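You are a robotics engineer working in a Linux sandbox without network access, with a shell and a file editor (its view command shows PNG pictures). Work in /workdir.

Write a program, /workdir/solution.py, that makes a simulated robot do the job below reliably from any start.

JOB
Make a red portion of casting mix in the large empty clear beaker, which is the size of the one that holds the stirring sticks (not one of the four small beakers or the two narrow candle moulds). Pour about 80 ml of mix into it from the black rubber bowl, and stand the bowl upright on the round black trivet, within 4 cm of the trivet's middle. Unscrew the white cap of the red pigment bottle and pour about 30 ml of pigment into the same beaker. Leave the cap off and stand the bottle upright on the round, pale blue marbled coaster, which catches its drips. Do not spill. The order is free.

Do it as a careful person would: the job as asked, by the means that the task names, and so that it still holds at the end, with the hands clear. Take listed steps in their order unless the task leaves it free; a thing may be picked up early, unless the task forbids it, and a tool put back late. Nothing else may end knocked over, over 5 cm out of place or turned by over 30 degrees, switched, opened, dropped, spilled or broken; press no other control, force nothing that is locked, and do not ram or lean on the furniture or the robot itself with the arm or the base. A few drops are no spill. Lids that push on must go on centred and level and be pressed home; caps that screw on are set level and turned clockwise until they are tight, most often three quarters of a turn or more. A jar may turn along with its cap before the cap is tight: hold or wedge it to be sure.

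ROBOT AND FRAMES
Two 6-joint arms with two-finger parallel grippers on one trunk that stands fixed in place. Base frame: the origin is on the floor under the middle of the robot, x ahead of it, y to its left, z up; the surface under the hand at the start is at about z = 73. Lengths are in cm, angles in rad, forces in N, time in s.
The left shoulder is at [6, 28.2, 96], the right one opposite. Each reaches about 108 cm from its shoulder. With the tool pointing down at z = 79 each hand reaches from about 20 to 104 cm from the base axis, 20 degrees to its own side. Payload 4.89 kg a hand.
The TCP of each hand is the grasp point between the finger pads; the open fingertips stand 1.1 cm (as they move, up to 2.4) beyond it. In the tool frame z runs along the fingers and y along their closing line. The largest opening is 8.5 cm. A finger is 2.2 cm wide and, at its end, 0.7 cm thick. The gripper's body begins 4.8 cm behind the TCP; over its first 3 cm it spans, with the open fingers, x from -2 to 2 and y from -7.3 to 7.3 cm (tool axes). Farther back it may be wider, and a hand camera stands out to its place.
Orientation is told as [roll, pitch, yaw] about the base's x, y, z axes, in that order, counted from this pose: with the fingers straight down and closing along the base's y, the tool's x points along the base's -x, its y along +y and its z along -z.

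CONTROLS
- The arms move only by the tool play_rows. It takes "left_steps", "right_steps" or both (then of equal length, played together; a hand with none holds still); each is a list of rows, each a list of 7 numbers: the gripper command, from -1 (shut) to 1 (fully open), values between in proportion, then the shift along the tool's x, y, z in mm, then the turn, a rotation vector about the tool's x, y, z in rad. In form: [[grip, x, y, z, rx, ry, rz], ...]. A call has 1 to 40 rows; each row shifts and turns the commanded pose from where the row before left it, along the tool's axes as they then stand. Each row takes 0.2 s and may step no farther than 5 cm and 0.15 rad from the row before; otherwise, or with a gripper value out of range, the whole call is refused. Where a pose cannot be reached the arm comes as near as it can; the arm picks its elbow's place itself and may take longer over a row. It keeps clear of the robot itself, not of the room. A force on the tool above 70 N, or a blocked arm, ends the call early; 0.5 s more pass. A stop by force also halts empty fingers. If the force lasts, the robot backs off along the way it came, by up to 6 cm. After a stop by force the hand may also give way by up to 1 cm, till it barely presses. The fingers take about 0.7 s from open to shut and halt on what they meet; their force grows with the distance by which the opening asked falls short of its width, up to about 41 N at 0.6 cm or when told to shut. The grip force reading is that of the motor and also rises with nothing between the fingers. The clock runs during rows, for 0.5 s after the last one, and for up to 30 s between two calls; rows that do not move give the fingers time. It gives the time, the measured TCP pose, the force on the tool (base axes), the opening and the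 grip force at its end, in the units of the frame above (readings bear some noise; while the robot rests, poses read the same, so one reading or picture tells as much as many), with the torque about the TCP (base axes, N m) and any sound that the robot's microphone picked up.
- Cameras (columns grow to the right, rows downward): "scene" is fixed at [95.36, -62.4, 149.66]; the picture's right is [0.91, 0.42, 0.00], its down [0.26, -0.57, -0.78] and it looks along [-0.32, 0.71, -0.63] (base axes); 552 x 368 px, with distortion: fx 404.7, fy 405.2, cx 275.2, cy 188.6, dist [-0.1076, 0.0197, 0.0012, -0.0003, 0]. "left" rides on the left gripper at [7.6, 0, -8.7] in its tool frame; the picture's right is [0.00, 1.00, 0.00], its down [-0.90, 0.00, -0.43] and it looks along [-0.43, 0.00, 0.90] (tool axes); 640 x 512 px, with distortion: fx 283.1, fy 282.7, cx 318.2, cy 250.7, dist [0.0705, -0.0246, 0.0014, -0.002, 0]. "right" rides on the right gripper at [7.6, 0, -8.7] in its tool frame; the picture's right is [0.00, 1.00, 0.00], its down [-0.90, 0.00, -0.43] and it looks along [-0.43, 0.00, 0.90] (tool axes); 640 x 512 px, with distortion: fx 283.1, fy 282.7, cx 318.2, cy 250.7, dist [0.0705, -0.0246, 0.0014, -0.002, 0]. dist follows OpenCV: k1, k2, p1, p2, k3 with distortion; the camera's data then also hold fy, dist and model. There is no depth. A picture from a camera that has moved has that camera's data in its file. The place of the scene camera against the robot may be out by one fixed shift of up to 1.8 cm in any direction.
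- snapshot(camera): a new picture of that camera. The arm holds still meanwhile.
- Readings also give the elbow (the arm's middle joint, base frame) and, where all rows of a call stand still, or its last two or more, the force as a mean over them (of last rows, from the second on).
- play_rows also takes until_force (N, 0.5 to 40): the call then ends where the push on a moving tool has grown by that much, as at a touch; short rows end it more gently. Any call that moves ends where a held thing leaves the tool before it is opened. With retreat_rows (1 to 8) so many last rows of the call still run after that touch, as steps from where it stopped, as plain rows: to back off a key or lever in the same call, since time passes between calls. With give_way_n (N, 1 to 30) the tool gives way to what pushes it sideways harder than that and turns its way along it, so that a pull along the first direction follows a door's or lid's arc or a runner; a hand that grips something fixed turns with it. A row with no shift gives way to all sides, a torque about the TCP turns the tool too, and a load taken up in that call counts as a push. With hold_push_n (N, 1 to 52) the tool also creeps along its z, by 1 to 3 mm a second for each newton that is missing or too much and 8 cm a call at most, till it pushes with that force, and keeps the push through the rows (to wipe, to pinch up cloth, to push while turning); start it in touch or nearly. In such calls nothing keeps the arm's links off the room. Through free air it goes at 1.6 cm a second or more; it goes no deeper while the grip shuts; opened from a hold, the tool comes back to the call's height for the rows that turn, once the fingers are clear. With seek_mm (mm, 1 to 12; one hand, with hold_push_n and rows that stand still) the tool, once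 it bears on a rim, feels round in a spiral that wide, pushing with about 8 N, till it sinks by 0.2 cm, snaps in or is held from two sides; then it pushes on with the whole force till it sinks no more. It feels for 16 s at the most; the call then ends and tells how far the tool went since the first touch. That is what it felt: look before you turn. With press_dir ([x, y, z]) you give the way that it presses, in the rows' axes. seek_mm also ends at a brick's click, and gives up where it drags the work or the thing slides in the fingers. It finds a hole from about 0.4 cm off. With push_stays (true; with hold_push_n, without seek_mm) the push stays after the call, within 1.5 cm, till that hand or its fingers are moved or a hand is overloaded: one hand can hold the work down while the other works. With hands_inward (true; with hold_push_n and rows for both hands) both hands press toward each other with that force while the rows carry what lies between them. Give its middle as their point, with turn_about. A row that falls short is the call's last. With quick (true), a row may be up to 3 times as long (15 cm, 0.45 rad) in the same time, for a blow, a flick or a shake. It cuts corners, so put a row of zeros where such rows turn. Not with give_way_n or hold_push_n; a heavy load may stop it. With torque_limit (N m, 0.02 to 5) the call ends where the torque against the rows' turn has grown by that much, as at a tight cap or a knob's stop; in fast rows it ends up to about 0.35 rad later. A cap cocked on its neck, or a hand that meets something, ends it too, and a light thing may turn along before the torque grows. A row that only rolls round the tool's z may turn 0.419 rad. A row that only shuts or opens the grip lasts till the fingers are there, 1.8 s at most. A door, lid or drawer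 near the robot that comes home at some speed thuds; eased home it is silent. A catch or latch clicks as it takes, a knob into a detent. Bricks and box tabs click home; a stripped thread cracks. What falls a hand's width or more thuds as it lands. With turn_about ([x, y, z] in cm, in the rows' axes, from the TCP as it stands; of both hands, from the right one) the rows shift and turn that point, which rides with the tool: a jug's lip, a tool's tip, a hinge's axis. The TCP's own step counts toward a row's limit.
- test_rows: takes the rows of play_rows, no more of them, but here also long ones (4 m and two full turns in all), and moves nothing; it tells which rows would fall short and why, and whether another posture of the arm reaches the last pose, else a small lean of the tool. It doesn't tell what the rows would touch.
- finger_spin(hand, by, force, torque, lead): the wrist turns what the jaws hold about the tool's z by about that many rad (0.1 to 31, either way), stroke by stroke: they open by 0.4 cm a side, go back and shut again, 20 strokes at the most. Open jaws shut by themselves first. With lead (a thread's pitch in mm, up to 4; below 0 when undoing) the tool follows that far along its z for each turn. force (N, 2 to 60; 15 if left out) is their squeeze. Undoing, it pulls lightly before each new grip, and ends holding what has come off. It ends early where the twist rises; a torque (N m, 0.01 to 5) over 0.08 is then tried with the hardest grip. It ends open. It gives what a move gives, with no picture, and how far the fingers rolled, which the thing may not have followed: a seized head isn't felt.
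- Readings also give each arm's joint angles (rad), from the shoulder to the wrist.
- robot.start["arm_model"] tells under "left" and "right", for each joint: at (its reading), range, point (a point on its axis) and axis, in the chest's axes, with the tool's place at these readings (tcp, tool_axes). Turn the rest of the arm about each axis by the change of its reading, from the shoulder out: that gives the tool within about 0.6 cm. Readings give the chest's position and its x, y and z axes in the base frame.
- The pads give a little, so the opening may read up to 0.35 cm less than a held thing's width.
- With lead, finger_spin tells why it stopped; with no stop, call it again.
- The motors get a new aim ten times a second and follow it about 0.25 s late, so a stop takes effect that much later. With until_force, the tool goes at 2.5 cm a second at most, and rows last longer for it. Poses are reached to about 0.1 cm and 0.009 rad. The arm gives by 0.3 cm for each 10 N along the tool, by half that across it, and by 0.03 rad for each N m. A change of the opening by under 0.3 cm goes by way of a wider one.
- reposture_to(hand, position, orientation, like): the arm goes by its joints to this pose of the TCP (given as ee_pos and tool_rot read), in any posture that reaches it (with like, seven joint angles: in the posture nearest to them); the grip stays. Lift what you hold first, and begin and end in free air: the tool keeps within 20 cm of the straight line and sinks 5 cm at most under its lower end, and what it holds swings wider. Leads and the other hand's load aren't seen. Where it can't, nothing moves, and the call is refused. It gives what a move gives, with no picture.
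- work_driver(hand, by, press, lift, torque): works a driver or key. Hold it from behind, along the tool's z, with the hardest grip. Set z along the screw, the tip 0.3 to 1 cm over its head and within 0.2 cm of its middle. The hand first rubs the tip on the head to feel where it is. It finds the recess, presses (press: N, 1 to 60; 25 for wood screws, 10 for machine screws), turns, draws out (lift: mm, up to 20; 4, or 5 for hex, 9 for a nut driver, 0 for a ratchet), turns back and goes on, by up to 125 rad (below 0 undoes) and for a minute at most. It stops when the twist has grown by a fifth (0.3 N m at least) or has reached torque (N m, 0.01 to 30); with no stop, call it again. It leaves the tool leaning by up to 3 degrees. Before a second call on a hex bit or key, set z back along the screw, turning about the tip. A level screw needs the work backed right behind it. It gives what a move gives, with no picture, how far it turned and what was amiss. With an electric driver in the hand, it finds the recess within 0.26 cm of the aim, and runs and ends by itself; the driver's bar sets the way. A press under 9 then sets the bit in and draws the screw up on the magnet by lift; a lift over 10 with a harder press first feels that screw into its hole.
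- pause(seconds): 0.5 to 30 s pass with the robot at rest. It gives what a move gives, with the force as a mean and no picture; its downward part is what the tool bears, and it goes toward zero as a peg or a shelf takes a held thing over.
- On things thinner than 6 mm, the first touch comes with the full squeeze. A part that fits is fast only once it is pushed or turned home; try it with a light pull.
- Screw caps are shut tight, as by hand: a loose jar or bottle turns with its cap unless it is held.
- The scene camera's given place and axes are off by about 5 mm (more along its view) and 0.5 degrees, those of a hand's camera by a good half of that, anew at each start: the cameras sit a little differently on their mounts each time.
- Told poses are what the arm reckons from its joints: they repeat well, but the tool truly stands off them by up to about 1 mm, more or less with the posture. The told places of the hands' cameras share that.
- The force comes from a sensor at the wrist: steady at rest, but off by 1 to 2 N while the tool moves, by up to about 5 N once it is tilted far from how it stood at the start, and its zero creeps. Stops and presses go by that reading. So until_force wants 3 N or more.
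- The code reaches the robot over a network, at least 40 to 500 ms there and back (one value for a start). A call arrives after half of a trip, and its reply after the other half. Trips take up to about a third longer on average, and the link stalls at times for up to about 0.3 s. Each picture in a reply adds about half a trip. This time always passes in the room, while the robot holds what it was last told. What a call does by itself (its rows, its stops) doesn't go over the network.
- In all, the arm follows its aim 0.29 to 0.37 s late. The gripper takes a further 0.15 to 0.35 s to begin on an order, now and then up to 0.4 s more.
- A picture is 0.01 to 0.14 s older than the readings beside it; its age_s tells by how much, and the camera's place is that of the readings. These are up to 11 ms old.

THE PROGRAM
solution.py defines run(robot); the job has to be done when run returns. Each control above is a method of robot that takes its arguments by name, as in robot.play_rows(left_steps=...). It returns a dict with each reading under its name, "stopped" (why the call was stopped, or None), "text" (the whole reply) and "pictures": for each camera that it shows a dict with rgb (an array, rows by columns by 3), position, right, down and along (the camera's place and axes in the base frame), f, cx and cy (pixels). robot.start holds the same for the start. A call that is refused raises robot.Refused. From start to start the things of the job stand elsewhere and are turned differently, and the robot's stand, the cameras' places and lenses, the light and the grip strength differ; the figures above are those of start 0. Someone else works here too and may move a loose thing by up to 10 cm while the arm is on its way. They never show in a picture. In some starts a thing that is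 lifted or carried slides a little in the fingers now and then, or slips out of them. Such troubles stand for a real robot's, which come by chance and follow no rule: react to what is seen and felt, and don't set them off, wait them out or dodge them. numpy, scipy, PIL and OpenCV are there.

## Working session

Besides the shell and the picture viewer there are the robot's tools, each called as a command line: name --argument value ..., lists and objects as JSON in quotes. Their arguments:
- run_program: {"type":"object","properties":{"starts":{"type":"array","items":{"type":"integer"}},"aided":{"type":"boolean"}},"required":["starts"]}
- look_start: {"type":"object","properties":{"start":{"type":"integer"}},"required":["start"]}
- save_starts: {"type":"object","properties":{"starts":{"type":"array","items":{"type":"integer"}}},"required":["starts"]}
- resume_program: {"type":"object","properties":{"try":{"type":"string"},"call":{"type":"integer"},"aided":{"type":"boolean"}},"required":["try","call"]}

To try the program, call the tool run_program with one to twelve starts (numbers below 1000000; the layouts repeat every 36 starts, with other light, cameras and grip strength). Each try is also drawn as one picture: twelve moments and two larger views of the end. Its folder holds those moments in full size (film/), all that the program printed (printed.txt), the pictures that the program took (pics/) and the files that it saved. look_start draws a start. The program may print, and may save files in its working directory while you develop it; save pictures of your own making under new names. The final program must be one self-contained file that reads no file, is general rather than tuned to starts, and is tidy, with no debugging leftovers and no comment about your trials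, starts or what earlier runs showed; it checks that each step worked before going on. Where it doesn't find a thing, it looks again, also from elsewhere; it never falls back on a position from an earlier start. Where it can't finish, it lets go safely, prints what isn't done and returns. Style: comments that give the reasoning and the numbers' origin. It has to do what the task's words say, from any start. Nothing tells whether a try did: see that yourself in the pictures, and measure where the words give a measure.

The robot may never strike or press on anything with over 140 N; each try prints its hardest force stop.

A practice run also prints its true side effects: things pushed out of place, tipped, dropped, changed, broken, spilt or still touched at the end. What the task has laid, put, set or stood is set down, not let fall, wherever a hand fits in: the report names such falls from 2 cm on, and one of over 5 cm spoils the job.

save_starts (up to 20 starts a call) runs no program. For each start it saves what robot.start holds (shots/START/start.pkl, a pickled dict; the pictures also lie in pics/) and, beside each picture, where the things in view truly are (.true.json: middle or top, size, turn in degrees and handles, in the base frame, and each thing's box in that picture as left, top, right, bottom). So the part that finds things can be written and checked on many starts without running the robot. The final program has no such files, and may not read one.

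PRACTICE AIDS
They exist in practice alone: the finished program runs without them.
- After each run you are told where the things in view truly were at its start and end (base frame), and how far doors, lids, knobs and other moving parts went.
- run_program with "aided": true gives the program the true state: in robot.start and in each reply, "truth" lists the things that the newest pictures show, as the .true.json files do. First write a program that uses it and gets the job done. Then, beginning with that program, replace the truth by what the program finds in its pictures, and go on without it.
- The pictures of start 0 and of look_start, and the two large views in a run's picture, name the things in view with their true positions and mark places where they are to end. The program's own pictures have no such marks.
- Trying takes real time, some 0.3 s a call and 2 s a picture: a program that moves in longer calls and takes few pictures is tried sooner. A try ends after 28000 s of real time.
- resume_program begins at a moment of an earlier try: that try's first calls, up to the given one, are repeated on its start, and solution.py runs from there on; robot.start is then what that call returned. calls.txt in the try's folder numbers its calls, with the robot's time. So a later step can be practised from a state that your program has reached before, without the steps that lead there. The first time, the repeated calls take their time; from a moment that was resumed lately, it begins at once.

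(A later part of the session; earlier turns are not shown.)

```bash
cd /workdir && sed -n 1,480p solution.py
```

```text
"""Makes a red portion of casting mix: 80 ml from the bowl and 30 ml of pigment go into the large beaker.

The job goes in rounds. Each round looks the bench over with both hand cameras and does the next step that is
left: pour from the bowl and stand it on the trivet; unscrew the cap; pour from the bottle and stand it on the
coaster. While one hand pours, the other reads the beaker's level. A step that goes wrong puts back what it
holds, and the next round takes it up from what is then seen.

Lengths are in cm, angles in degrees (those of the joints in rad). A pose is a 4 x 4 matrix; a thing's frame has
its origin in the middle of its foot and z up its axis.
"""

import contextlib
import functools
import itertools
from dataclasses import dataclass, replace

import cv2
import numpy as np
from scipy import ndimage
from scipy.spatial.distance import cdist
from scipy.spatial.transform import Rotation

HANDS = ("left", "right")
OTHER = {"left": "right", "right": "left"}
SIDE = {"left": 1, "right": -1}
TABLE = 73.0    # height of the work surface, from the task
WIDEST = 8.5    # largest opening of the jaws
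EMPTY = 0.1     # jaws that shut farther hold nothing; on the bowl's wall they read 0.3 to 0.5
CAMERA = (7.6, 0, -8.7)    # a hand camera's place in the tool frame


class Failed(Exception):
    """A step could not be done; the message says why."""


class Blocked(Failed):
    """There is no room for a move, so it was not begun."""


class Moved(Failed):
    """A thing has been found somewhere else than the step was planned for."""


class Lost(Failed):
    """A search of the whole bench has not found a thing."""


# ---------------------------------------------------------------- geometry

Y, Z = np.eye(3)[1:]
FINGERS_DOWN = np.diag([-1.0, 1, -1, 1])
inv = np.linalg.inv


def shift(x=0.0, y=0.0, z=0.0):
    pose = np.eye(4)
    pose[:3, 3] = x, y, z
    return pose


def turn(degrees):
    """The pose that turns about a vector by the vector's length."""
    pose = np.eye(4)
    pose[:3, :3] = cv2.Rodrigues(np.radians(np.asarray(degrees, float)))[0]
    return pose


def turn_of(pose):
    return np.degrees(Rotation.from_matrix(pose[:3, :3]).as_rotvec())


def pitched(degrees):
    """The tool pointing along x and so far below level, its camera under it."""
    return turn((degrees - 90) * Y) @ FINGERS_DOWN


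def moved(pose, points):
    return np.asarray(points, float) @ pose[:3, :3].T + pose[:3, 3]


def norm(vectors):
    return np.linalg.norm(vectors, axis=-1)


def apart(pose, other):
    """The distance between two places, seen from above."""
    return norm((pose - other)[:2, 3])


def best(options):
    return max(options, key=lambda option: option[0])


def rings(profile, count=72):
    """Points on the circles (radius, height) about the z axis."""
    angle = np.linspace(0, 2 * np.pi, count, endpoint=False)
    return np.vstack([np.c_[r * np.cos(angle), r * np.sin(angle), np.full(count, h)] for r, h in profile])


# -------------------------------------------------------------- the things

# Every thing is round, so its shape is one or more convex parts, each a list of
# circles (radius, height over its foot), measured in close pictures.
BODY = [(3.05, 0.0), (3.35, 0.4), (3.38, 6.25), (3.15, 6.8), (1.95, 7.95)]
SHAPES = {
    "bowl": [[(3.1, 0.0), (3.9, 1.0), (4.75, 2.4), (5.23, 3.3), (5.58, 4.2), (6.12, 6.4), (6.6, 8.7)]],
    "trivet": [[(7.2, 0.7), (7.2, 1.3)]],
    "capped bottle": [BODY, [(2.12, 8.75), (2.12, 10.28)]],
    "bottle": [BODY, [(1.76, 8.5), (1.76, 10.0)]],
    "cap": [[(2.12, 0.0), (2.12, 1.53)]],
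    "coaster": [[(4.3, 0.1), (4.3, 0.95)]],
    "beaker": [[(3.0, 0.05), (3.13, 0.3), (3.64, 9.6)], [(3.77, 9.72)]],
    "scale": [[(8.5, 0.0), (8.5, 2.9)]],    # the circle round its square pan
}


# ------------------------------------------------------------------ seeing

def ramp(value, low, high):
    return np.clip((value - low) / (high - low), 0, 1)


def finger_parts(width):
    """Corners of the gripper's parts that its own camera sees (tool frame)."""
    y, tip = width / 2, 2.4 - 1.3 * (width / WIDEST) ** 3
    pad = [(1.1, y, tip), (1.1, y + 0.8, tip), (1.1, y, tip - 3.9), (1.1, y + 1.6, tip - 3.9)]
    links = [(1.4, y, tip - 3.9), (1.4, y + 2.6, tip - 4.1), (1.9, 0.6, -7.5), (1.4, 7.3, -7.2)]
    palm = [(1.4, 0, -4.8), (1.4, 1.9, -4.8), (3.7, 0, -7.5), (3.7, 3.7, -7.5)]
    return [np.array([(a * x, side * y, z) for x, y, z in part for a in (1, -1)])
            for part in (pad, links, palm) for side in (1, -1)]


class View:
    """A hand camera's picture without its distortion, and what is hidden in it."""

    def __init__(self, picture, camera):
        self.camera = camera
        self.lens = np.array([[picture["f"], 0, picture["cx"]],
                              [0, picture.get("fy", picture["f"]), picture["cy"]], [0, 0, 1]])
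        self.told = np.eye(4)
        self.told[:3] = np.column_stack([picture[key] for key in ("right", "down", "along", "position")])
        rgb = np.asarray(picture["rgb"], np.uint8)
        distortion = np.array(picture.get("dist", [0] * 5), float)
        self.rgb = cv2.GaussianBlur(cv2.undistort(rgb.astype(np.float32), self.lens, distortion), (0, 0), 0.7)
        frame = cv2.undistort(np.ones(rgb.shape[:2], np.uint8), self.lens, distortion)
        self.shown = cv2.erode(frame, np.ones((7, 7)), borderValue=0)
        # On a log scale an edge is as strong in the shade as in the light.
        self.log = np.log(self.rgb + 20)
        self.tints = {}

    def matrix(self):
        return self.lens @ inv(self.told @ self.camera.mount)[:3]

    def pixels(self, points):
        spots = moved(self.matrix(), points)
        return spots[..., :2] / np.maximum(spots[..., 2:], 0.3)

    def hide(self, points, margin=10):
        """Marks what lies behind a convex body as unseen."""
        if moved(self.matrix(), points)[:, 2].max() > 1:
            hull = cv2.convexHull(self.pixels(points).astype(np.int32))
            cv2.fillConvexPoly(self.shown, hull, 0)
            cv2.polylines(self.shown, [hull], True, 0, 2 * margin)

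    def tint(self, name):
        """How well each pixel has this look, from 0 to 1, judged against the table's colour."""
        if not self.tints:
            red, green, blue = cv2.split(self.rgb / self.camera.grey)
            top, low = np.maximum.reduce([red, green, blue]), np.minimum.reduce([red, green, blue])
            colour = (top - low) / (top + 0.1)
            pale = ramp(top, 0.4, 0.6) * ramp(colour, 0.45, 0.3)
            # Marbling is pale blue and pale yellow side by side.
            hue = (blue - red) / (top + 0.1) * cv2.erode(pale, np.ones((3, 3)))
            mottle = np.abs(hue - cv2.GaussianBlur(hue, (0, 0), 4))
            self.tints = {
                "dark": ramp(top, 0.7, 0.45) * ramp(colour, 0.45, 0.3),
                "pale": pale,
                "strong": 1 - pale,
                "green": ramp((green - red) / (top + 0.1), 0.15, 0.3),
                "red": ramp((red - green) / (top + 0.1), 0.3, 0.45) * ramp((green - blue) / (top + 0.1), 0.3, 0.15),
                "marbled": ramp(cv2.blur(mottle, (7, 7)), 0.012, 0.04) * pale,
            }
        return self.tints[name]


def sample(image, pixels):
    flat = pixels.reshape(-1, pixels.shape[-2], 2).astype(np.float32)
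    return cv2.remap(image, flat, None, cv2.INTER_LINEAR).reshape(pixels.shape[:-1] + image.shape[2:])


@dataclass
class Camera:
    """What is learnt of a hand camera: how it sits off its told place, and the table's colour in it."""
    mount: np.ndarray
    grey: np.ndarray = None


class Chart:
    """Several views laid over a level grid. Only what truly is at a height coincides there."""

    def __init__(self, views, low, high, step=0.25):
        self.views, self.low, self.step = views, np.array(low, float), step
        self.size = tuple(((np.array(high) - low) / step).astype(int))
        self.places = self.low + step * np.moveaxis(np.indices(self.size), 0, -1)

    def lay(self, view, image, z):
        cells = np.array([[0, self.step, self.low[0]], [self.step, 0, self.low[1]], [0, 0, z], [0, 0, 1]])
        return cv2.warpPerspective(image, view.matrix() @ cells, self.size[::-1],
                                   flags=cv2.INTER_LINEAR | cv2.WARP_INVERSE_MAP)

    def shown(self, view, z):
        depth = view.matrix()[2]
        ahead = depth[0] * self.places[:, :1, 0] + depth[2] * z + depth[3] > 3 - depth[1] * self.places[:1, :, 1]
        return self.lay(view, view.shown, z) * ahead

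    def cue(self, look, radius, z):
        """For each place, how much of the circle round it has this look, or is an edge."""
        span = np.arange(-int(radius / self.step) - 3, int(radius / self.step) + 4) * self.step
        offset = span[:, None] + 1j * span
        circle = np.exp(-0.5 * ((abs(offset) - radius) / (0.7 * self.step)) ** 2)
        circle /= circle.sum()
        kernels = [circle * wave(2 * np.angle(offset)) for wave in (np.cos, np.sin)] if look == "edge" else [circle]
        totals, count = np.zeros((len(kernels), *self.size), np.float32), np.zeros(self.size, np.float32)
        for view in self.views:
            if look == "edge":
                # Doubling the angle drops an edge's sign and dividing drops its strength, down to that of
                # the grain: so a clear rim counts like a black one.
                flat = self.lay(view, view.log, z)
                dx, dy = (cv2.Sobel(flat, -1, *order, scale=1 / (8 * self.step)) for order in ((0, 1), (1, 0)))
                xx, yy, xy = (cv2.transform(a * b, np.ones((1, 3))) for a, b in ((dx, dx), (dy, dy), (dx, dy)))
                values = np.array([xx - yy, 2 * xy]) / (xx + yy + 0.001)
            else:
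                values = self.lay(view, view.tint(look), z)
            shown = self.shown(view, z)
            totals += values * shown
            count += shown
        # The extra count keeps a chance match in a single view's corner from winning.
        doubt = 0.1 + 0.12 * min(len(self.views), 10) * (look == "edge")
        return (sum(cv2.filter2D(total, -1, kernel) for total, kernel in zip(totals, kernels))
                / (cv2.filter2D(count, -1, circle) + doubt))

    def peaks(self, score, least, count=1):
        score, found = score.copy(), []
        while len(found) < count and score.max() > least:
            found.append((score.max(), self.places[np.unravel_index(score.argmax(), self.size)]))
            score[norm(self.places - found[-1][1]) < 5] = 0
        return found


def outline(view, pose, shape):
    """The curves that a thing shows in a view: its silhouette and its top circle, in its own frame."""
    curves, fronts = [], []
    for part in shape[::-1]:
        points = rings(part)
        pixels = view.pixels(moved(pose, points)).astype(np.float32)
        hull = cv2.convexHull(pixels, returnPoints=False)[:, 0]
        loops = [points[hull]]
        if not fronts and len(part) > 1 and moved(inv(pose), view.told[:3, 3])[2] > part[-1][1] + 4:
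            loops.append(rings(part[-1:]))
        for loop in loops:
            loop = np.vstack([loop, loop[:1]])
            length = np.r_[0, np.cumsum(norm(np.diff(view.pixels(moved(pose, loop)), axis=0)))]
            even = np.linspace(0, length[-1], int(np.clip(length[-1] / 2, 12, 300)), endpoint=False)
            curves.append((np.column_stack([np.interp(even, length, axis) for axis in loop.T]), list(fronts)))
        fronts.append(pixels[hull])
    return curves


def edges_near(view, pose, shape, reach):
    """For points of the outline, the strongest edge within reach (cm), as rows of point, normal, pixel."""
    found = []
    for points, fronts in outline(view, pose, shape):
        pixels = view.pixels(moved(pose, points))
        tangent = np.roll(pixels, -1, 0) - np.roll(pixels, 1, 0)
        normal = tangent[:, ::-1] * [1, -1] / (norm(tangent)[:, None] + 1e-9)
        span = int(np.clip(reach * view.lens[0, 0] / norm(moved(pose, points) - view.told[:3, 3]).mean(), 2, 40)) + 1
        steps = np.arange(-span - 1, span + 2)
        across = pixels[:, None] + steps[:, None] * normal[:, None]
        usable = sample(view.shown, across)[:, span - 2:span + 5].all(1)
        for front in fronts:
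            usable &= [cv2.pointPolygonTest(front, tuple(pixel), True) < -2 for pixel in pixels]
        values = sample(view.log, across)
        # Averaging along the curve lifts a faint rim out of the grain and wipes out edges that cross it.
        slope = ndimage.uniform_filter1d(values[:, 2:] - values[:, :-2], 7, axis=0, mode="wrap")
        strength = norm(slope) * sample(view.shown, across)[:, 1:-1]
        peak = 1 + (strength * np.exp(-(steps[1:-1] / span) ** 2))[:, 1:-1].argmax(1)
        before, at, after = (strength[np.arange(len(peak)), peak + k] for k in (-1, 0, 1))
        offset = peak - span + 0.5 * (before - after) / (before - 2 * at + after - 1e-9)
        offset[(at <= before) | (at <= after) | (at < 0.012)] = 1000   # no edge: too far off to count
        found.append(np.c_[points, normal, pixels + offset[:, None] * normal][usable])
    return np.vstack(found)


def misses(view, pose, edges):
    return ((view.pixels(moved(pose, edges[:, :3])) - edges[:, 5:]) * edges[:, 3:5]).sum(1)


def support(views, pose, shape):
    """The share of the outline along which the strongest edge nearby is the outline's own."""
    hits = np.concatenate([abs(misses(view, pose, edges_near(view, pose, shape, 0.8)))
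                           < 0.4 + 0.1 * view.lens[0, 0] / norm(pose[:3, 3] - view.told[:3, 3]) for view in views])
    return hits.sum() / (len(hits) + 20)


def fit(views, things, spread, reaches=(1.0, 0.6, 0.3, 0.2)):
    """Finds the numbers for which the outlines lie on the pictures' edges.

    things(numbers) gives (pose, shape) pairs; spread is how far from 0 each number is expected.
    """
    spread = np.array(spread, float)
    scaled = np.zeros(len(spread))

    def all_misses(scaled):
        poses = [pose for pose, _ in things(scaled * spread)]
        return np.concatenate([misses(view, poses[k], edges) for view, k, edges in matches])

    for reach in reaches:
        matches = [(view, k, edges_near(view, pose, shape, reach))
                   for k, (pose, shape) in enumerate(things(scaled * spread)) for view in views]
        miss = all_misses(scaled)
        slopes = np.column_stack([all_misses(scaled + nudge) - miss for nudge in 0.01 * np.eye(len(spread))]) / 0.01
        change = np.zeros(len(spread))
        for _ in range(8):
            # Cauchy weights shed edges of other things; about ten neighbours err alike, hence 0.1.
            weighted = slopes.T * 0.1 / (1 + ((miss + slopes @ change) / (0.4 + 3 * reach)) ** 2)
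            change = -np.linalg.solve(weighted @ slopes + np.eye(len(spread)), weighted @ miss + scaled)
        scaled += change
    return [pose for pose, _ in things(scaled * spread)]


# What tells each thing from the rest: circles (look, radius, height) whose shares are multiplied.
CUES = {
    "bowl": [("edge", 6.6, 8.7), ("dark", 6.1, 8.7), ("pale", 2, 4.5), ("dark", 3, 0)],
    "trivet": [("edge", 7.2, 1.1), ("dark", 6.4, 1.3), ("dark", 3, 1.3), ("pale", 9, 0.5)],
    "capped bottle": [("edge", 2.1, 10.2), ("red", 2.8, 6.3), ("pale", 1.2, 10.2)],
    "bottle": [("edge", 3.3, 6.2), ("red", 2.8, 6.3), ("red", 1.0, 9.5)],
    "coaster": [("edge", 4.3, 0.8), ("marbled", 3.2, 1), ("marbled", 1.5, 1), ("pale", 6, 0.5)],
    "beaker": [("edge", 3.72, 9.7), ("edge", 3.05, 0.1), ("pale", 3, 8), ("pale", 3, 8)],
}
# What else stands on the bench: its cues, about half of the score that they reach, how many to look for,
# and the radius and height to keep off.
CLUTTER = {
    "display": ([("dark", 4.5, 2.7), ("green", 1, 2.6)], 0.25, 1, 7.0, 3.0),
    "jug": ([("edge", 4.6, 13.9), ("edge", 4.6, 13.9), ("edge", 5.7, 0.1), ("dark", 3.5, 13.5)], 0.02, 1, 6.5, 14.0),
    "pail": ([("edge", 10.1, 0.1), ("edge", 11.4, 16.5), ("edge", 10.8, 10)], 0.008, 1, 13.0, 20.0),
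    "sticks": ([("marbled", 2, 5), ("marbled", 2.5, 9), ("marbled", 3.2, 12.5)], 0.17, 3, 6.0, 14.5),
    "bottles": ([("edge", 2.1, 10.2), ("strong", 2.8, 6.3), ("pale", 1.2, 10.2)], 0.2, 3, 3.5, 10.3),
    "small beakers": ([("edge", 2.8, 7.2), ("edge", 2.3, 0.1), ("pale", 2, 5)], 0.05, 4, 3.2, 7.5),
    "moulds": ([("edge", 2.7, 10), ("edge", 2.8, 0.1), ("pale", 2, 5)], 0.07, 2, 3.4, 10.3),
}
# A true outline has a support of 0.4 to 0.9; a chance one has about 0.2, and seldom up to 0.4.
LIKELY, SURE = 0.33, 0.44
STILL = 1.2    # cm; a shift this small needs no new plan


def candidates(chart, name, foot, count):
    score = np.prod([np.maximum(chart.cue(look, r, foot + h), 0) for look, r, h in CUES[name]], axis=0)
    return [(value, shift(*place, foot)) for value, place in chart.peaks(score, 0.015, count)]


def settle(views, name, pose):
    """Moves an upright thing onto its outline in the views: (support, pose)."""
    # Some play in height takes up what error is left in the camera's place; a low view would turn it into distance.
    fitted = fit(views, lambda by: [(shift(*by) @ pose, SHAPES[name])], [0.7, 0.7, 0.1], (0.7, 0.4, 0.25))[0]
    return support(views, fitted, SHAPES[name]), shift(*fitted[:2, 3], pose[2, 3])


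def feet(name):
    """The heights at which a thing may stand: the bowl on the scale or the trivet, the bottle on the coaster."""
    return TABLE + np.array({"bowl": (2.9, 1.4, 0), "bottle": (0, 1.0)}.get(name, (0,)))


def search(chart, name):
    """The likeliest place of a thing on the chart, or None."""
    guesses = sorted((guess for foot in feet(name) for guess in candidates(chart, name, foot, 5)),
                     key=lambda guess: -guess[0])
    rated = [(score, *settle(chart.views, name, pose)) for score, pose in guesses[:5] if score > guesses[0][0] / 3]
    # A match far to one side, where only one hand reaches, is the less likely. So rated, the empty beaker,
    # the faintest thing, comes to about 0.01, and the other beakers and the moulds to 0.002 at most.
    return best([(score * share ** 3 / (1 + (pose[1, 3] / 50) ** 4), pose)
                 for score, share, pose in rated if share > LIKELY] + [(0.004, None)])[1]


def confirm(view, name, last, least):
    """The exact place of a thing if it still stands at last, else None."""
    share, pose = settle([view], name, last)
    return pose if share > least and apart(pose, last) < STILL else None


def track(views, name, last):
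    """The place of a thing that may have been moved by 10 cm since it stood at last, or None."""
    half = 12 + np.vstack(SHAPES[name])[:, 0].max()
    found = search(Chart(views, last[:2, 3] - half, last[:2, 3] + half), name)
    share, pose = best(settle(views, name, pose) for pose in (last, found) if pose is not None)
    return pose if share > LIKELY else None


def in_hand(views, name, tool, grasp):
    """The tool's pose in the frame of the thing that it holds, last known as grasp.

    None if the first view, which is the hand's own, does not bear it out."""
    def trial(swing, sag, spread, reaches):
        start = turn(swing * Y) @ inv(grasp) @ shift(z=-sag)
        pose = fit(views, lambda by: [(tool @ shift(*by[:3]) @ turn(by[3:]) @ start, SHAPES[name])], spread, reaches)[0]
        return support(views, pose, SHAPES[name]), pose

    kept = trial(0, 0, [0.15, 0.15, 0.15, 1, 1, 1], (0.5, 0.3, 0.15))
    # Between the pads a thing can slide along x and z, and swing about y.
    slid = best(trial(swing, sag, [0.6, 0.15, 0.6, 3, 6, 3], (2.0, 1.2, 0.6, 0.3, 0.15))
                for swing, sag in ((0, 0), (-15, 0), (15, 0), (0, 1.3), (0, 2.6)))
    # Tilt and distance look alike in an outline, so the looser fit has to be clearly the better one.
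    _, pose = slid if slid[0] > max(kept[0] + 0.12, SURE) else kept
    return inv(pose) @ tool if support(views[:1], pose, SHAPES[name]) > SURE else None


def is_open(views, place):
    """Whether the bottle's mouth looks red from above, not white."""
    mouth = moved(place, rings([(0.8, 10.1)]))
    seen = [[sample(image, view.pixels(mouth)) for image in (view.tint("red"), view.shown)] for view in views]
    return sum(((red - 0.4) * shown).sum() for red, shown in seen) > 0


def calibrate(chart, cameras):
    """Learns the table's colour in each camera, and the mounts with which all views agree on the plainest things."""
    for camera in cameras:
        seen = np.vstack([view.rgb[view.shown > 0][::16] for view in chart.views if view.camera is camera])
        camera.grey, camera.mount = np.percentile(seen, 60, axis=0).astype(np.float32), np.eye(4)
    marks = {name: pose for name in ("trivet", "bowl", "capped bottle", "coaster")
             for _, pose in candidates(chart, name, feet(name)[0], 1)}

    def things(numbers):
        for camera, six in zip(cameras, numbers[:12].reshape(2, 6)):
            camera.mount = shift(*six[:3]) @ turn(six[3:])
        return [(shift(*by) @ marks[name], SHAPES[name]) for name, by in zip(marks, numbers[12:].reshape(-1, 2))]
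    if marks:
        # The task gives the mounts' errors as about 0.3 cm and 0.3 degrees.
        fit(chart.views, things, [0.3] * 12 + [1] * 2 * len(marks), (1.5, 1.0, 0.6, 0.3, 0.2))


def find_clutter(chart):
    posts = []
    for cues, least, count, radius, height in CLUTTER.values():
        score = np.prod([np.maximum(chart.cue(look, r, TABLE + h), 0) for look, r, h in cues], axis=0)
        posts += [(*place, radius, TABLE + height) for _, place in chart.peaks(score, least, count)]
    return posts


# The heights of the beaker's printed marks, and the ml that they stand for.
MARKS = ([0.1, 1.75, 3.33, 4.83, 6.27], [0, 50, 100, 150, 200])


def read_level(view, place, expected):
    """The ml in the beaker, seen from the side; None if no level stands out."""
    pose = fit([view], lambda by: [(shift(*by) @ place, SHAPES["beaker"])], [0.15, 0.15, 0.2], (0.5, 0.3, 0.15))[0]
    toward = view.told[:2, 3] - pose[:2, 3]
    heights = np.arange(-0.2, 7, 0.02)[:, None]
    radii = 3.0 + 0.055 * heights
    score = 1
    # The surface shows as two arcs, on the near wall and on the far one; marks and glints match one at the most.
    for side in (0, np.pi):
        angles = np.arctan2(toward[1], toward[0]) + side + np.linspace(-1, 1, 80)
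        wall = np.dstack(np.broadcast_arrays(radii * np.cos(angles), radii * np.sin(angles), heights))
        colours = sample(view.log, view.pixels(moved(pose, wall))) @ np.array([[1, 1, 1], [1, 1, -2], [1, -1, 0]]).T
        step = np.median(ndimage.gaussian_filter(colours, (4, 3, 0), (1, 0, 0)), axis=1)
        score = score * norm(step / (np.median(abs(step), axis=0) + 5e-5))
    levels = np.interp(heights[:, 0], *MARKS)
    # The beaker's bottom shows as two such arcs too.
    likely = score * (abs(levels - expected) < 30)
    peak = likely.argmax()
    clear = likely[peak] > 2 * likely[abs(levels - levels[peak]) > 12].max()
    return levels[peak] if clear else None


# ------------------------------------------------------------ the arm's body

# Lengths as robot.start["arm_model"] gives them, for the right arm; the left one is its mirror image.
SHOULDER = np.array([6.0, -42.0, 96.0])
UPPER_ARM, FOREARM, WRIST_ASIDE, WRIST_LINK, WRIST_TO_TCP = 42.5, 39.2, 13.4, 10.0, 24.2
# The joints' ranges, cut to where the arm keeps off the trunk and the wrist off its singular pose.
JOINTS_LOW = np.array([-2.0, -0.9, 0.0, -1.0, 0.3, -3.0])
```

```bash
cd /workdir && sed -n 480,900p solution.py
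```

```text
JOINTS_LOW = np.array([-2.0, -0.9, 0.0, -1.0, 0.3, -3.0])
JOINTS_HIGH = np.array([2.0, 1.9, 2.75, 4.6, 2.85, 3.0])
BLOCKED = -10.0    # the room of a pose that cannot be reached
AMPLE = 4.0        # more room than this is no better


def solve_arm(hand, pose):
    """The joint angles for a tool pose, and balls (x, y, z, radius) that wrap the arm; None out of reach."""
    mirror = np.array([1, -SIDE[hand], 1])
    tool_x, tool_z, tcp = pose[:3, [0, 2, 3]].T * mirror
    wrist = tcp - WRIST_TO_TCP * tool_z - SHOULDER
    if norm(wrist[:2]) < WRIST_ASIDE + 5:
        return None
    swing = np.arctan2(wrist[1], wrist[0]) - np.arcsin(WRIST_ASIDE / norm(wrist[:2]))
    out, aside = np.array([[np.cos(swing), np.sin(swing), 0], [-np.sin(swing), np.cos(swing), 0]])
    slant = np.arctan2(-tool_z[2], tool_z @ out)
    link = np.sin(slant) * out + np.cos(slant) * Z
    hinge = wrist - WRIST_LINK * link - WRIST_ASIDE * aside
    if norm(hinge) > UPPER_ARM + FOREARM - 0.3:
        return None
    bend = np.arccos(max(-1, (hinge @ hinge - UPPER_ARM ** 2 - FOREARM ** 2) / (2 * UPPER_ARM * FOREARM)))
    lean = np.arctan2(hinge @ out, hinge[2]) - np.arctan2(FOREARM * np.sin(bend), UPPER_ARM + FOREARM * np.cos(bend))
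    joints = np.array([swing, lean, bend, lean + bend + np.pi / 2 - slant, np.arccos(tool_z @ aside),
                       np.arctan2(np.linalg.det([tool_x, link, tool_z]), -link @ tool_x)])
    if (joints < JOINTS_LOW).any() or (joints > JOINTS_HIGH).any():
        return None
    elbow, step = UPPER_ARM * (np.sin(lean) * out + np.cos(lean) * Z), WRIST_ASIDE * aside
    # The links (from, to, radius, number of balls), as thick as test_rows finds them where the two arms meet.
    # The housings of the elbow and the wrist run on past their joints.
    links = [(0 * step, step, 6.5, 3), (step, elbow + step, 6, 7), (0.9 * elbow + step, elbow + 1.3 * step, 8, 2),
             (elbow, hinge, 4.8, 8), (hinge - 2 * aside, hinge + step, 4.8, 3),
             (hinge + step - 2 * link, wrist, 4.3, 3), (wrist - 2 * tool_z, wrist + 4 * tool_z, 4.3, 2)]
    return joints, np.array([[*(SHOULDER + a + (b - a) * k / (n - 1)) * mirror, radius]
                             for a, b, radius, n in links for k in range(n)])


def hand_balls(pose, width):
    """Balls that wrap the gripper, its camera and the box on its back, as the other hand's camera shows them."""
    y = width / 2
    finger = [(y + 0.4, 0.6, 1.2), (y + 0.5, -1.2, 1.2), (y + 1.3, -3.2, 1.9), (y / 2 + 3.3, -6.3, 2.0), (2.5, -7, 2.3)]
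    balls = np.array([(0, side * y, z, radius) for y, z, radius in finger for side in (1, -1)]
                     + [(0, 0, -10.5, 3.9), (0, 0, -14, 3.9), (0, 0, -18, 4.7),
                        (8.3, 0, -10.1, 2.0), (5.5, 0, -11, 1.7), (-3.8, 0, -10.4, 2.5)])
    return np.c_[moved(pose, balls[:, :3]), balls[:, 3]]


def limbs(balls):
    """The arm's balls among these: the gripper's are smaller."""
    return balls[balls[:, 3] > 4]


def underside(balls):
    return (balls[:, 2] - balls[:, 3]).min()


def gap(balls, others):
    return (cdist(balls[:, :3], others[:, :3]) - balls[:, 3:] - others[:, 3]).min()


def gap_to_posts(balls, posts):
    """The least distance from balls to upright cylinders (x, y, radius, top)."""
    posts = np.array(list(posts)).reshape(-1, 4)
    beside, over = cdist(balls[:, :2], posts[:, :2]) - posts[:, 2], balls[:, 2:3] - posts[:, 3]
    distance = np.hypot(np.maximum(beside, 0), np.maximum(over, 0)) + np.minimum(np.maximum(beside, over), 0)
    return (distance - balls[:, 3:]).min(initial=99)


def arm_balls(hand, pose, width):
    arm = solve_arm(hand, pose)
    return np.vstack([hand_balls(pose, width)] + ([arm[1]] if arm else []))


# An idle arm waits high up on its own side.
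PARKED = {hand: shift(45, 50 * SIDE[hand], 107) @ pitched(90) for hand in HANDS}
PARKED_BALLS = {hand: arm_balls(hand, PARKED[hand], WIDEST) for hand in HANDS}


# ------------------------------------------------------------- the vessels

@dataclass
class Load:
    """How a thing is held."""
    name: str
    grasps: list        # tool poses in its frame, the best liked first; once it is held, the one taken
    opening: float      # of the jaws on the way in
    thickness: tuple    # the range of the opening's reading when it is held
    balls: list         # (x, y, z, radius) that wrap it


@dataclass
class Vessel(Load):
    """A load that is poured from, toward its x."""
    rest: str           # what it is stood on in the end
    leeway: float       # how far from that thing's middle
    portion: float      # ml to pour
    lip: tuple          # the point of its rim over which the liquid runs
    fall: float         # the lip's height over the beaker's rim that leaves its wall 1 cm clear of the rim
    # These two follow from its shape and how full it is. They size the dips; the beaker's level decides.
    onset: float        # the tilt at which the liquid reaches the lip
    ml_per_degree: float


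# The bowl is wider than the jaws, so its rim is pinched, the fingers along its wall, which leans out by
# 14.5 degrees. Leaning the hand along the rim lets it reach a far beaker.
BOWL = Vessel(
    name="bowl", opening=3.5, thickness=(EMPTY, 1.3),
    grasps=[shift(-6.25, 0, 7.75 + abs(lean) / 100) @ turn(-14.5 * Y) @ turn(side * Z) @ pitched(90 - lean)
            for lean in (0, 20, -20, 35, -35) for side in (90, -90)],
    balls=[(0, 0, 4.5, 5.3)] + [(*point, 2.4) for point in rings([(4.6, 7.4)], 10)],
    rest="trivet", leeway=3.0, portion=80, lip=(6.45, 0, 8.75), fall=3.6, onset=42.8, ml_per_degree=8.8)
# The bottle is gripped round its body, from above at a slant. The fingers stop short of its axis, since they
# come forward as they shut, and go as low as keeps the palm off its top and the camera off the table.
# Gripping it askew to the pour lets it reach a far beaker.
BOTTLE = Vessel(
    name="bottle", opening=WIDEST, thickness=(6.2, 7.2),
    grasps=[turn(skew * Z) @ shift(-0.4, 0, height) @ pitched(pitch)
            for skew in (0, 30, -30, 50, -50) for pitch, height in ((55, 5.8), (45, 5.2), (35, 4.8))],
    balls=[(0, 0, 2.4, 3.9), (0, 0, 5, 3.7), (0, 0, 8.6, 2.4)],
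    rest="coaster", leeway=1.2, portion=30, lip=(1.7, 0, 10.0), fall=4.0, onset=77.0, ml_per_degree=4.8)
CAPPED = replace(BOTTLE, name="capped bottle", grasps=[shift(z=0.4) @ grasp for grasp in BOTTLE.grasps[:3]])
# The fingertips end at the cap's lower edge.
CAP = Load(name="cap", opening=5.6, thickness=(3.8, 4.5), grasps=[shift(z=2.25) @ pitched(90)],
           balls=[(0, 0, 0.8, 2.3)])
CAP_GRASP = shift(z=8.75) @ CAP.grasps[0]    # in the bottle's frame
# While the cap is turned the holding hand lies flat enough to leave the other hand room over it.
STEADYING = shift(-0.5, 0, 4.8) @ pitched(35)
STROKE = 30     # degrees to either side; farther, and the fingers would meet the holding hand
ALOFT = TABLE + 17    # carrying height: over all that stands about, the pail aside
WAY_IN = shift(-2, 0, 8)    # from here a hand comes in: over a vessel's top, and along the bowl's wall
# The watching hand's camera is 22 cm from the beaker and 12 cm up, and looks 20 degrees down.
WATCHING = shift(-10.5, 0, 11.2) @ pitched(45)
BRINK = 8    # degrees short of the onset at which a vessel waits over the beaker


def tilted(vessel, degrees):
    """The vessel's pose in the beaker's frame. As it tips, its lip closes in on a point just short of the axis."""
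    # It starts far enough back and up for its foot to clear the rim, 9.8 cm high, and is there before anything runs.
    away = max(0.0, 1 - degrees / (vessel.onset - BRINK / 2))
    return (shift(-1.0 - 5 * away, 0, 9.8 + vessel.fall + 8.5 * away)
            @ turn(degrees * Y) @ shift(*-np.array(vessel.lip)))


def headings(pose, step=15):
    return [shift(*pose[:3, 3]) @ turn(degrees * Z) for degrees in range(0, 360, step)]


# ---------------------------------------------------------------- planning

class Planner:
    """Chooses the poses and ways that leave the arms the most room."""

    def __init__(self):
        self.places = {}     # the job's things: name -> pose of its foot
        self.clutter = []    # all else that stands about, as cylinders
        self.chance = 0.0    # the share of a choice left to the dice, so that a plan that fails is not kept to
        self.dice = np.random.default_rng(0)

    def post(self, name):
        radius, height = np.vstack(SHAPES[name]).max(0)
        return (*self.places[name][:2, 3], radius, self.places[name][2, 3] + height)

    def top(self, name):
        x, y, _, z = self.post(name)
        return shift(x, y, z)

    def room(self, hand, poses, width, close=(), load=None):
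        """The least room (cm) along these poses, and the balls swept. Things in close are neared on purpose."""
        swept, last = [], None
        for pose in poses:
            arm = solve_arm(hand, pose)
            if arm is None or (last is not None and abs(arm[0] - last).max() > 2):
                return BLOCKED, None
            last, gripper = arm[0], hand_balls(pose, width)
            if gap(gripper, arm[1][:-8]) < 2:    # the last eight balls are the wrist's
                return BLOCKED, None
            swept += [arm[1], gripper]
        body = swept = np.vstack(swept)
        if load is not None:
            swept = np.vstack([body] + [np.c_[moved(pose, load[:, :3]), load[:, 3]] for pose in poses])
        posts = self.clutter + [self.post(name) for name in self.places if name not in close]
        # The trunk's beam runs under both shoulders.
        beam = [(6, y, 12, 81) for y in range(-50, 51, 10)]
        return min(gap_to_posts(swept, posts + beam), underside(limbs(body)) - TABLE,
                   gap(swept, PARKED_BALLS[OTHER[hand]]) - 1), swept

    def worth(self, room, hand, pose):
        """Room counts until it is ample; beyond that, an arm near the middle of its ranges is preferred."""
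        if room == BLOCKED:
            return room
        joints = solve_arm(hand, pose)[0]
        # A nearly straight elbow leaves no reach for corrections, which counts like a want of room.
        useful = min(room, AMPLE, 7 * joints[2])
        return useful - self.chance * self.dice.random() * max(useful, 0) + 0.02 * min(room, 10) - 0.05 * abs(joints[5])

    def stand(self, hand, vessel, grasp, place, close=()):
        """The best heading for taking the vessel up at a place, or putting it down there: (worth, pose)."""
        def rate(pose):
            room, _ = self.room(hand, [pose @ WAY_IN @ grasp, pose @ grasp], vessel.opening, (vessel.name, *close))
            return self.worth(room, hand, pose @ grasp), pose
        return best(map(rate, headings(place, 10)))

    def pair(self, hand, first, second):
        """The best two of (pose, tool pose, room, swept), for this hand and the other: (worth, pose, pose)."""
        def shortlist(hand, options):
            rated = [(self.worth(room, hand, tool), pose, swept) for pose, tool, room, swept in options]
            return [option for option in rated if option[0] > -1]
        top = (BLOCKED, None, None)
        for (a, pose_a, swept_a), (b, pose_b, swept_b) in itertools.product(shortlist(hand, first),
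                                                                             shortlist(OTHER[hand], second)):
            worth = 0.9 * min(a, b) + 0.1 * max(a, b)
            if worth > top[0]:
                top = best([top, (min(worth, gap(swept_a, swept_b) - 1), pose_a, pose_b)])
        return top

    def pouring(self, hand, vessel, grasp):
        """The beaker's frames for the hand that pours and the hand that watches: (worth, pose, pose)."""
        steepest = vessel.onset + vessel.portion / vessel.ml_per_degree + 5
        pours, watches = [], []
        for frame in headings(self.places["beaker"]):
            tools = [frame @ tilted(vessel, degrees) @ grasp for degrees in np.linspace(0, steepest, 4)]
            pours.append((frame, tools[-1], *self.room(hand, tools, vessel.thickness[1], ("beaker", vessel.name),
                                                       load_balls(vessel, grasp))))
            tools = [shift(z=10) @ frame @ WATCHING, frame @ WATCHING]
            watches.append((frame, tools[-1], *self.room(OTHER[hand], tools, WIDEST, (vessel.name,))))
        return self.pair(hand, pours, watches)

    def uncapping(self, place):
        """The hand that holds the bottle, and the bottle's frames for it and the other: (worth, hand, pose, pose)."""
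        options = [(BLOCKED, None, None, None)]
        for hand, frame in itertools.product(HANDS, headings(place, 10)):
            tools = [frame @ WAY_IN @ STEADYING, frame @ STEADYING]
            room, _ = self.room(hand, tools, WIDEST, (CAPPED.name,))
            if room < -1:
                continue
            holder = arm_balls(hand, tools[-1], WIDEST)
            for turned in (frame @ turn(180 * Z), frame.copy()):
                strokes = [turned @ turn(degrees * Z) @ CAP_GRASP for degrees in (-STROKE, STROKE)]
                free, swept = self.room(OTHER[hand], strokes + [shift(z=12) @ strokes[-1], shift(z=12) @ strokes[0]],
                                        CAP.opening, (CAPPED.name,))
                if free > -1:
                    # The two grippers work close together, but always alike; so each is checked against the other arm.
                    between = min(gap(holder, limbs(swept)), gap(limbs(holder), swept)) - 1.5
                    options.append((min(self.worth(min(room, between), hand, tools[-1]),
                                        self.worth(free, OTHER[hand], strokes[0])), hand, frame, turned))
        return best(options)

    def free_spots(self, leave_out):
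        """Bare places between the job's things, hence surely on the table; the barest first, 6 cm apart."""
        hull = cv2.convexHull(np.array([pose[:2, 3] for pose in self.places.values()], np.float32))
        posts = np.array(self.clutter + [self.post(name) for name in self.places if name != leave_out])
        grid = np.array([spot for spot in itertools.product(range(30, 95, 2), range(-46, 47, 2))
                         if cv2.pointPolygonTest(hull, spot, True) > -2]).reshape(-1, 2)
        bare, spots = (cdist(grid, posts[:, :2]) - posts[:, 2]).min(1), []
        for k in np.argsort(-bare):
            spot = shift(*grid[k], TABLE)
            if bare[k] > 5 and all(apart(spot, other) >= 6 for other in spots):
                spots.append(spot)
        return spots

    def cap_spot(self, hand):
        """A place for the cap, rather away from the beaker, round which both hands will work: (worth, pose)."""
        options = [self.stand(hand, CAP, CAP.grasps[0], spot) for spot in self.free_spots(CAP.name)[:8]]
        return best([(worth + 0.02 * min(25, apart(pose, self.places["beaker"])), pose) for worth, pose in options]
                    + [(BLOCKED, None)])

    def raised(self, hand, pose, load, floor):
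        """The pose lifted until hand and load are over floor, and drawn in where that is out of reach."""
        balls = hand_balls(pose, WIDEST)
        if load is not None:
            balls = np.vstack([balls, np.c_[moved(pose, load[:, :3]), load[:, 3]]])
        pose = shift(z=max(0, floor - underside(balls))) @ pose
        inward = SHOULDER[:2] * [1, -SIDE[hand]] - pose[:2, 3]
        for _ in range(8):
            if solve_arm(hand, pose) is None:
                pose = shift(*inward / norm(inward)) @ pose
        return pose

    def route(self, hand, start, goal, width, load, close, other):
        """A way up, across and down, as (room, legs); other are the balls of the other arm."""
        top = (BLOCKED, None)
        for floor, detour, extra in itertools.product((ALOFT, ALOFT + 8, ALOFT + 18),
                                                      ((0, 0), (-12, 0), (15, 0), (0, 15), (0, -15)), (0, 1)):
            high, over = self.raised(hand, start, load, floor), self.raised(hand, goal, load, floor)
            legs = [leg(start, high), leg(high, over, detour, extra), leg(over, goal)]
            poses = [way(part) for way, count in zip(legs, (3, 16, 3)) for part in np.linspace(0, 1, count)]
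            room, swept = self.room(hand, poses[1:-1], width, close, load)
            if room > top[0]:
                top = best([top, (min(room, gap(swept, other) - 1), legs)])
            if top[0] > 2:
                break
        return top


def feasible(plan, purpose):
    """What a plan chose, if it leaves any room. The balls are generous, so a slight overlap is no touch."""
    if plan[0] < -0.5:
        raise Blocked(f"there is no room to {purpose}")
    return plan[1:]


def load_balls(load, grasp):
    balls = np.array(load.balls, float)
    return np.c_[moved(inv(grasp), balls[:, :3]), balls[:, 3]]


def leg(start, goal, detour=(0, 0), long_way=False):
    """The pose along a move, as a function of 0..1. The turn about the vertical is kept apart from the
    rest, so that what is upright at both ends stays so, and so that it can go the other way round."""
    quaternion = Rotation.from_matrix(goal[:3, :3] @ start[:3, :3].T).as_quat()
    swing = (np.degrees(2 * np.arctan2(quaternion[2], quaternion[3])) + 180) % 360 - 180
    rest = turn_of(inv(start) @ turn(-swing * Z) @ goal)
    swing -= long_way * np.copysign(360, swing)

    def at(part):
        pose = turn(part * swing * Z) @ start @ turn(part * rest)
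        pose[:3, 3] = start[:3, 3] + part * (goal[:3, 3] - start[:3, 3]) + 4 * part * (1 - part) * np.r_[detour, 0]
        return pose
    return at


# ------------------------------------------------------------------ moving

# Paces as (cm, degrees) a row.
FAST, CARRYING, CAREFUL, LIFTING, FEELING = (4.5, 8.0), (3.0, 6.0), (1.5, 3.0), (0.5, 3.0), (0.15, 1.0)


def steps(way, pace):
    """Poses for the rows of a move. It starts and ends at half pace, so that liquid does not slosh."""
    nudges = [inv(way(part)) @ way(part + 0.01) for part in (0, 0.5, 0.99)]
    length = 100 * max(max(norm(nudge[:3, 3]) / pace[0], norm(turn_of(nudge)) / pace[1]) for nudge in nudges)
    if length < 0.01:
        return []
    shares = np.cumsum([0.5] + [1] * int(length) + [0.5])
    return [way(part) for part in shares / shares[-1]]


class Arms:
    """The robot, in poses instead of rows."""

    def __init__(self, robot):
        self.robot, self.reply = robot, robot.start
        self.opening = dict.fromkeys(HANDS, WIDEST)    # what the jaws were last told

    def pose(self, hand):
        pose = shift(*self.reply[f"{hand}_ee_pos"])
        pose[:3, :3] = Rotation.from_euler("xyz", self.reply[f"{hand}_tool_rot"]).as_matrix()
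        return pose @ FINGERS_DOWN

    def width(self, hand):
        return self.reply[f"{hand}_grip_width"]

    def balls(self, hand):
        return arm_balls(hand, self.pose(hand), self.width(hand))

    def play(self, paths, settle=0, start=None, **options):
        """Takes each hand through its poses, then lets it settle for some rows. Returns why it stopped, if it did.

        Rows count from the commanded pose. In free air that is the measured one; else give it as start."""
        count = max(map(len, paths.values())) + settle
        rows = {}
        for hand, path in paths.items():
            poses = [self.pose(hand) if start is None else start, *path]
            poses += poses[-1:] * (count - len(path))
            nudges = [inv(a) @ b for a, b in zip(poses, poses[1:])]
            rows[f"{hand}_steps"] = [np.r_[2 * self.opening[hand] / WIDEST - 1, 10 * nudge[:3, 3],
                                           np.radians(turn_of(nudge))].tolist() for nudge in nudges]
        for first in range(0, count, 40):
            self.reply = self.robot.play_rows(**{key: part[first:first + 40] for key, part in rows.items()}, **options)
            if self.reply["stopped"]:
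                return self.reply["stopped"]
        return None

    def follow(self, paths, settle=2, **options):
        """Like play, for a move that has to get to its end."""
        stopped = self.play(paths, settle, **options)
        if stopped:
            raise Failed(f"a move was stopped: {stopped}")
        for hand, path in paths.items():
            if path:
                miss = inv(path[-1]) @ self.pose(hand)
                if norm(miss[:3, 3]) > 1.2 or norm(turn_of(miss)) > 4:
                    raise Failed(f"the {hand} hand did not get to its pose")

    def move(self, hand, *goals, pace=CAREFUL, **options):
        starts = (self.pose(hand), *goals)
        self.follow({hand: [pose for a, b in zip(starts, goals) for pose in steps(leg(a, b), pace)]}, **options)

    def jaws(self, hand, opening):
        self.opening[hand] = opening
        self.play({hand: []}, settle=1)

    def grips(self, hand, load):
        return load.thickness[0] < self.width(hand) < load.thickness[1]

    def feel(self, hand, rise):
        """Creeps up or down by so many cm. Returns whether something held the hand back."""
        pose = self.pose(hand)
        # The force reads up to 2 N off while the tool moves.
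        return bool(self.play({hand: steps(leg(pose, shift(z=rise) @ pose), FEELING)}, until_force=4))

    def wait(self, seconds):
        self.reply = self.robot.pause(seconds=seconds)


# ----------------------------------------------------------------- the job

# Stops (x, y, heading) of the left hand for looking the bench over; the right hand mirrors them. Together
# they show every place within reach in two pictures or more. The second round is for what the first misses.
SURVEYS = [[(49, 36, -75), (36, 20, -25), (31, 24, 0), (48, 36, 40), (64, 14, 0), (84, 16, 25), (82, 32, -70)],
           [(42, 16, 10), (58, 30, 15), (74, 15, -20), (80, 24, 50), (68, 38, -45)]]
BUMP = 12    # N; a hand that meets more than this on its way in has hit something


def again_if_moved(step):
    def persistent(*arguments):
        for _ in range(3):
            with contextlib.suppress(Moved):
                return step(*arguments)
        return step(*arguments)
    return persistent
```

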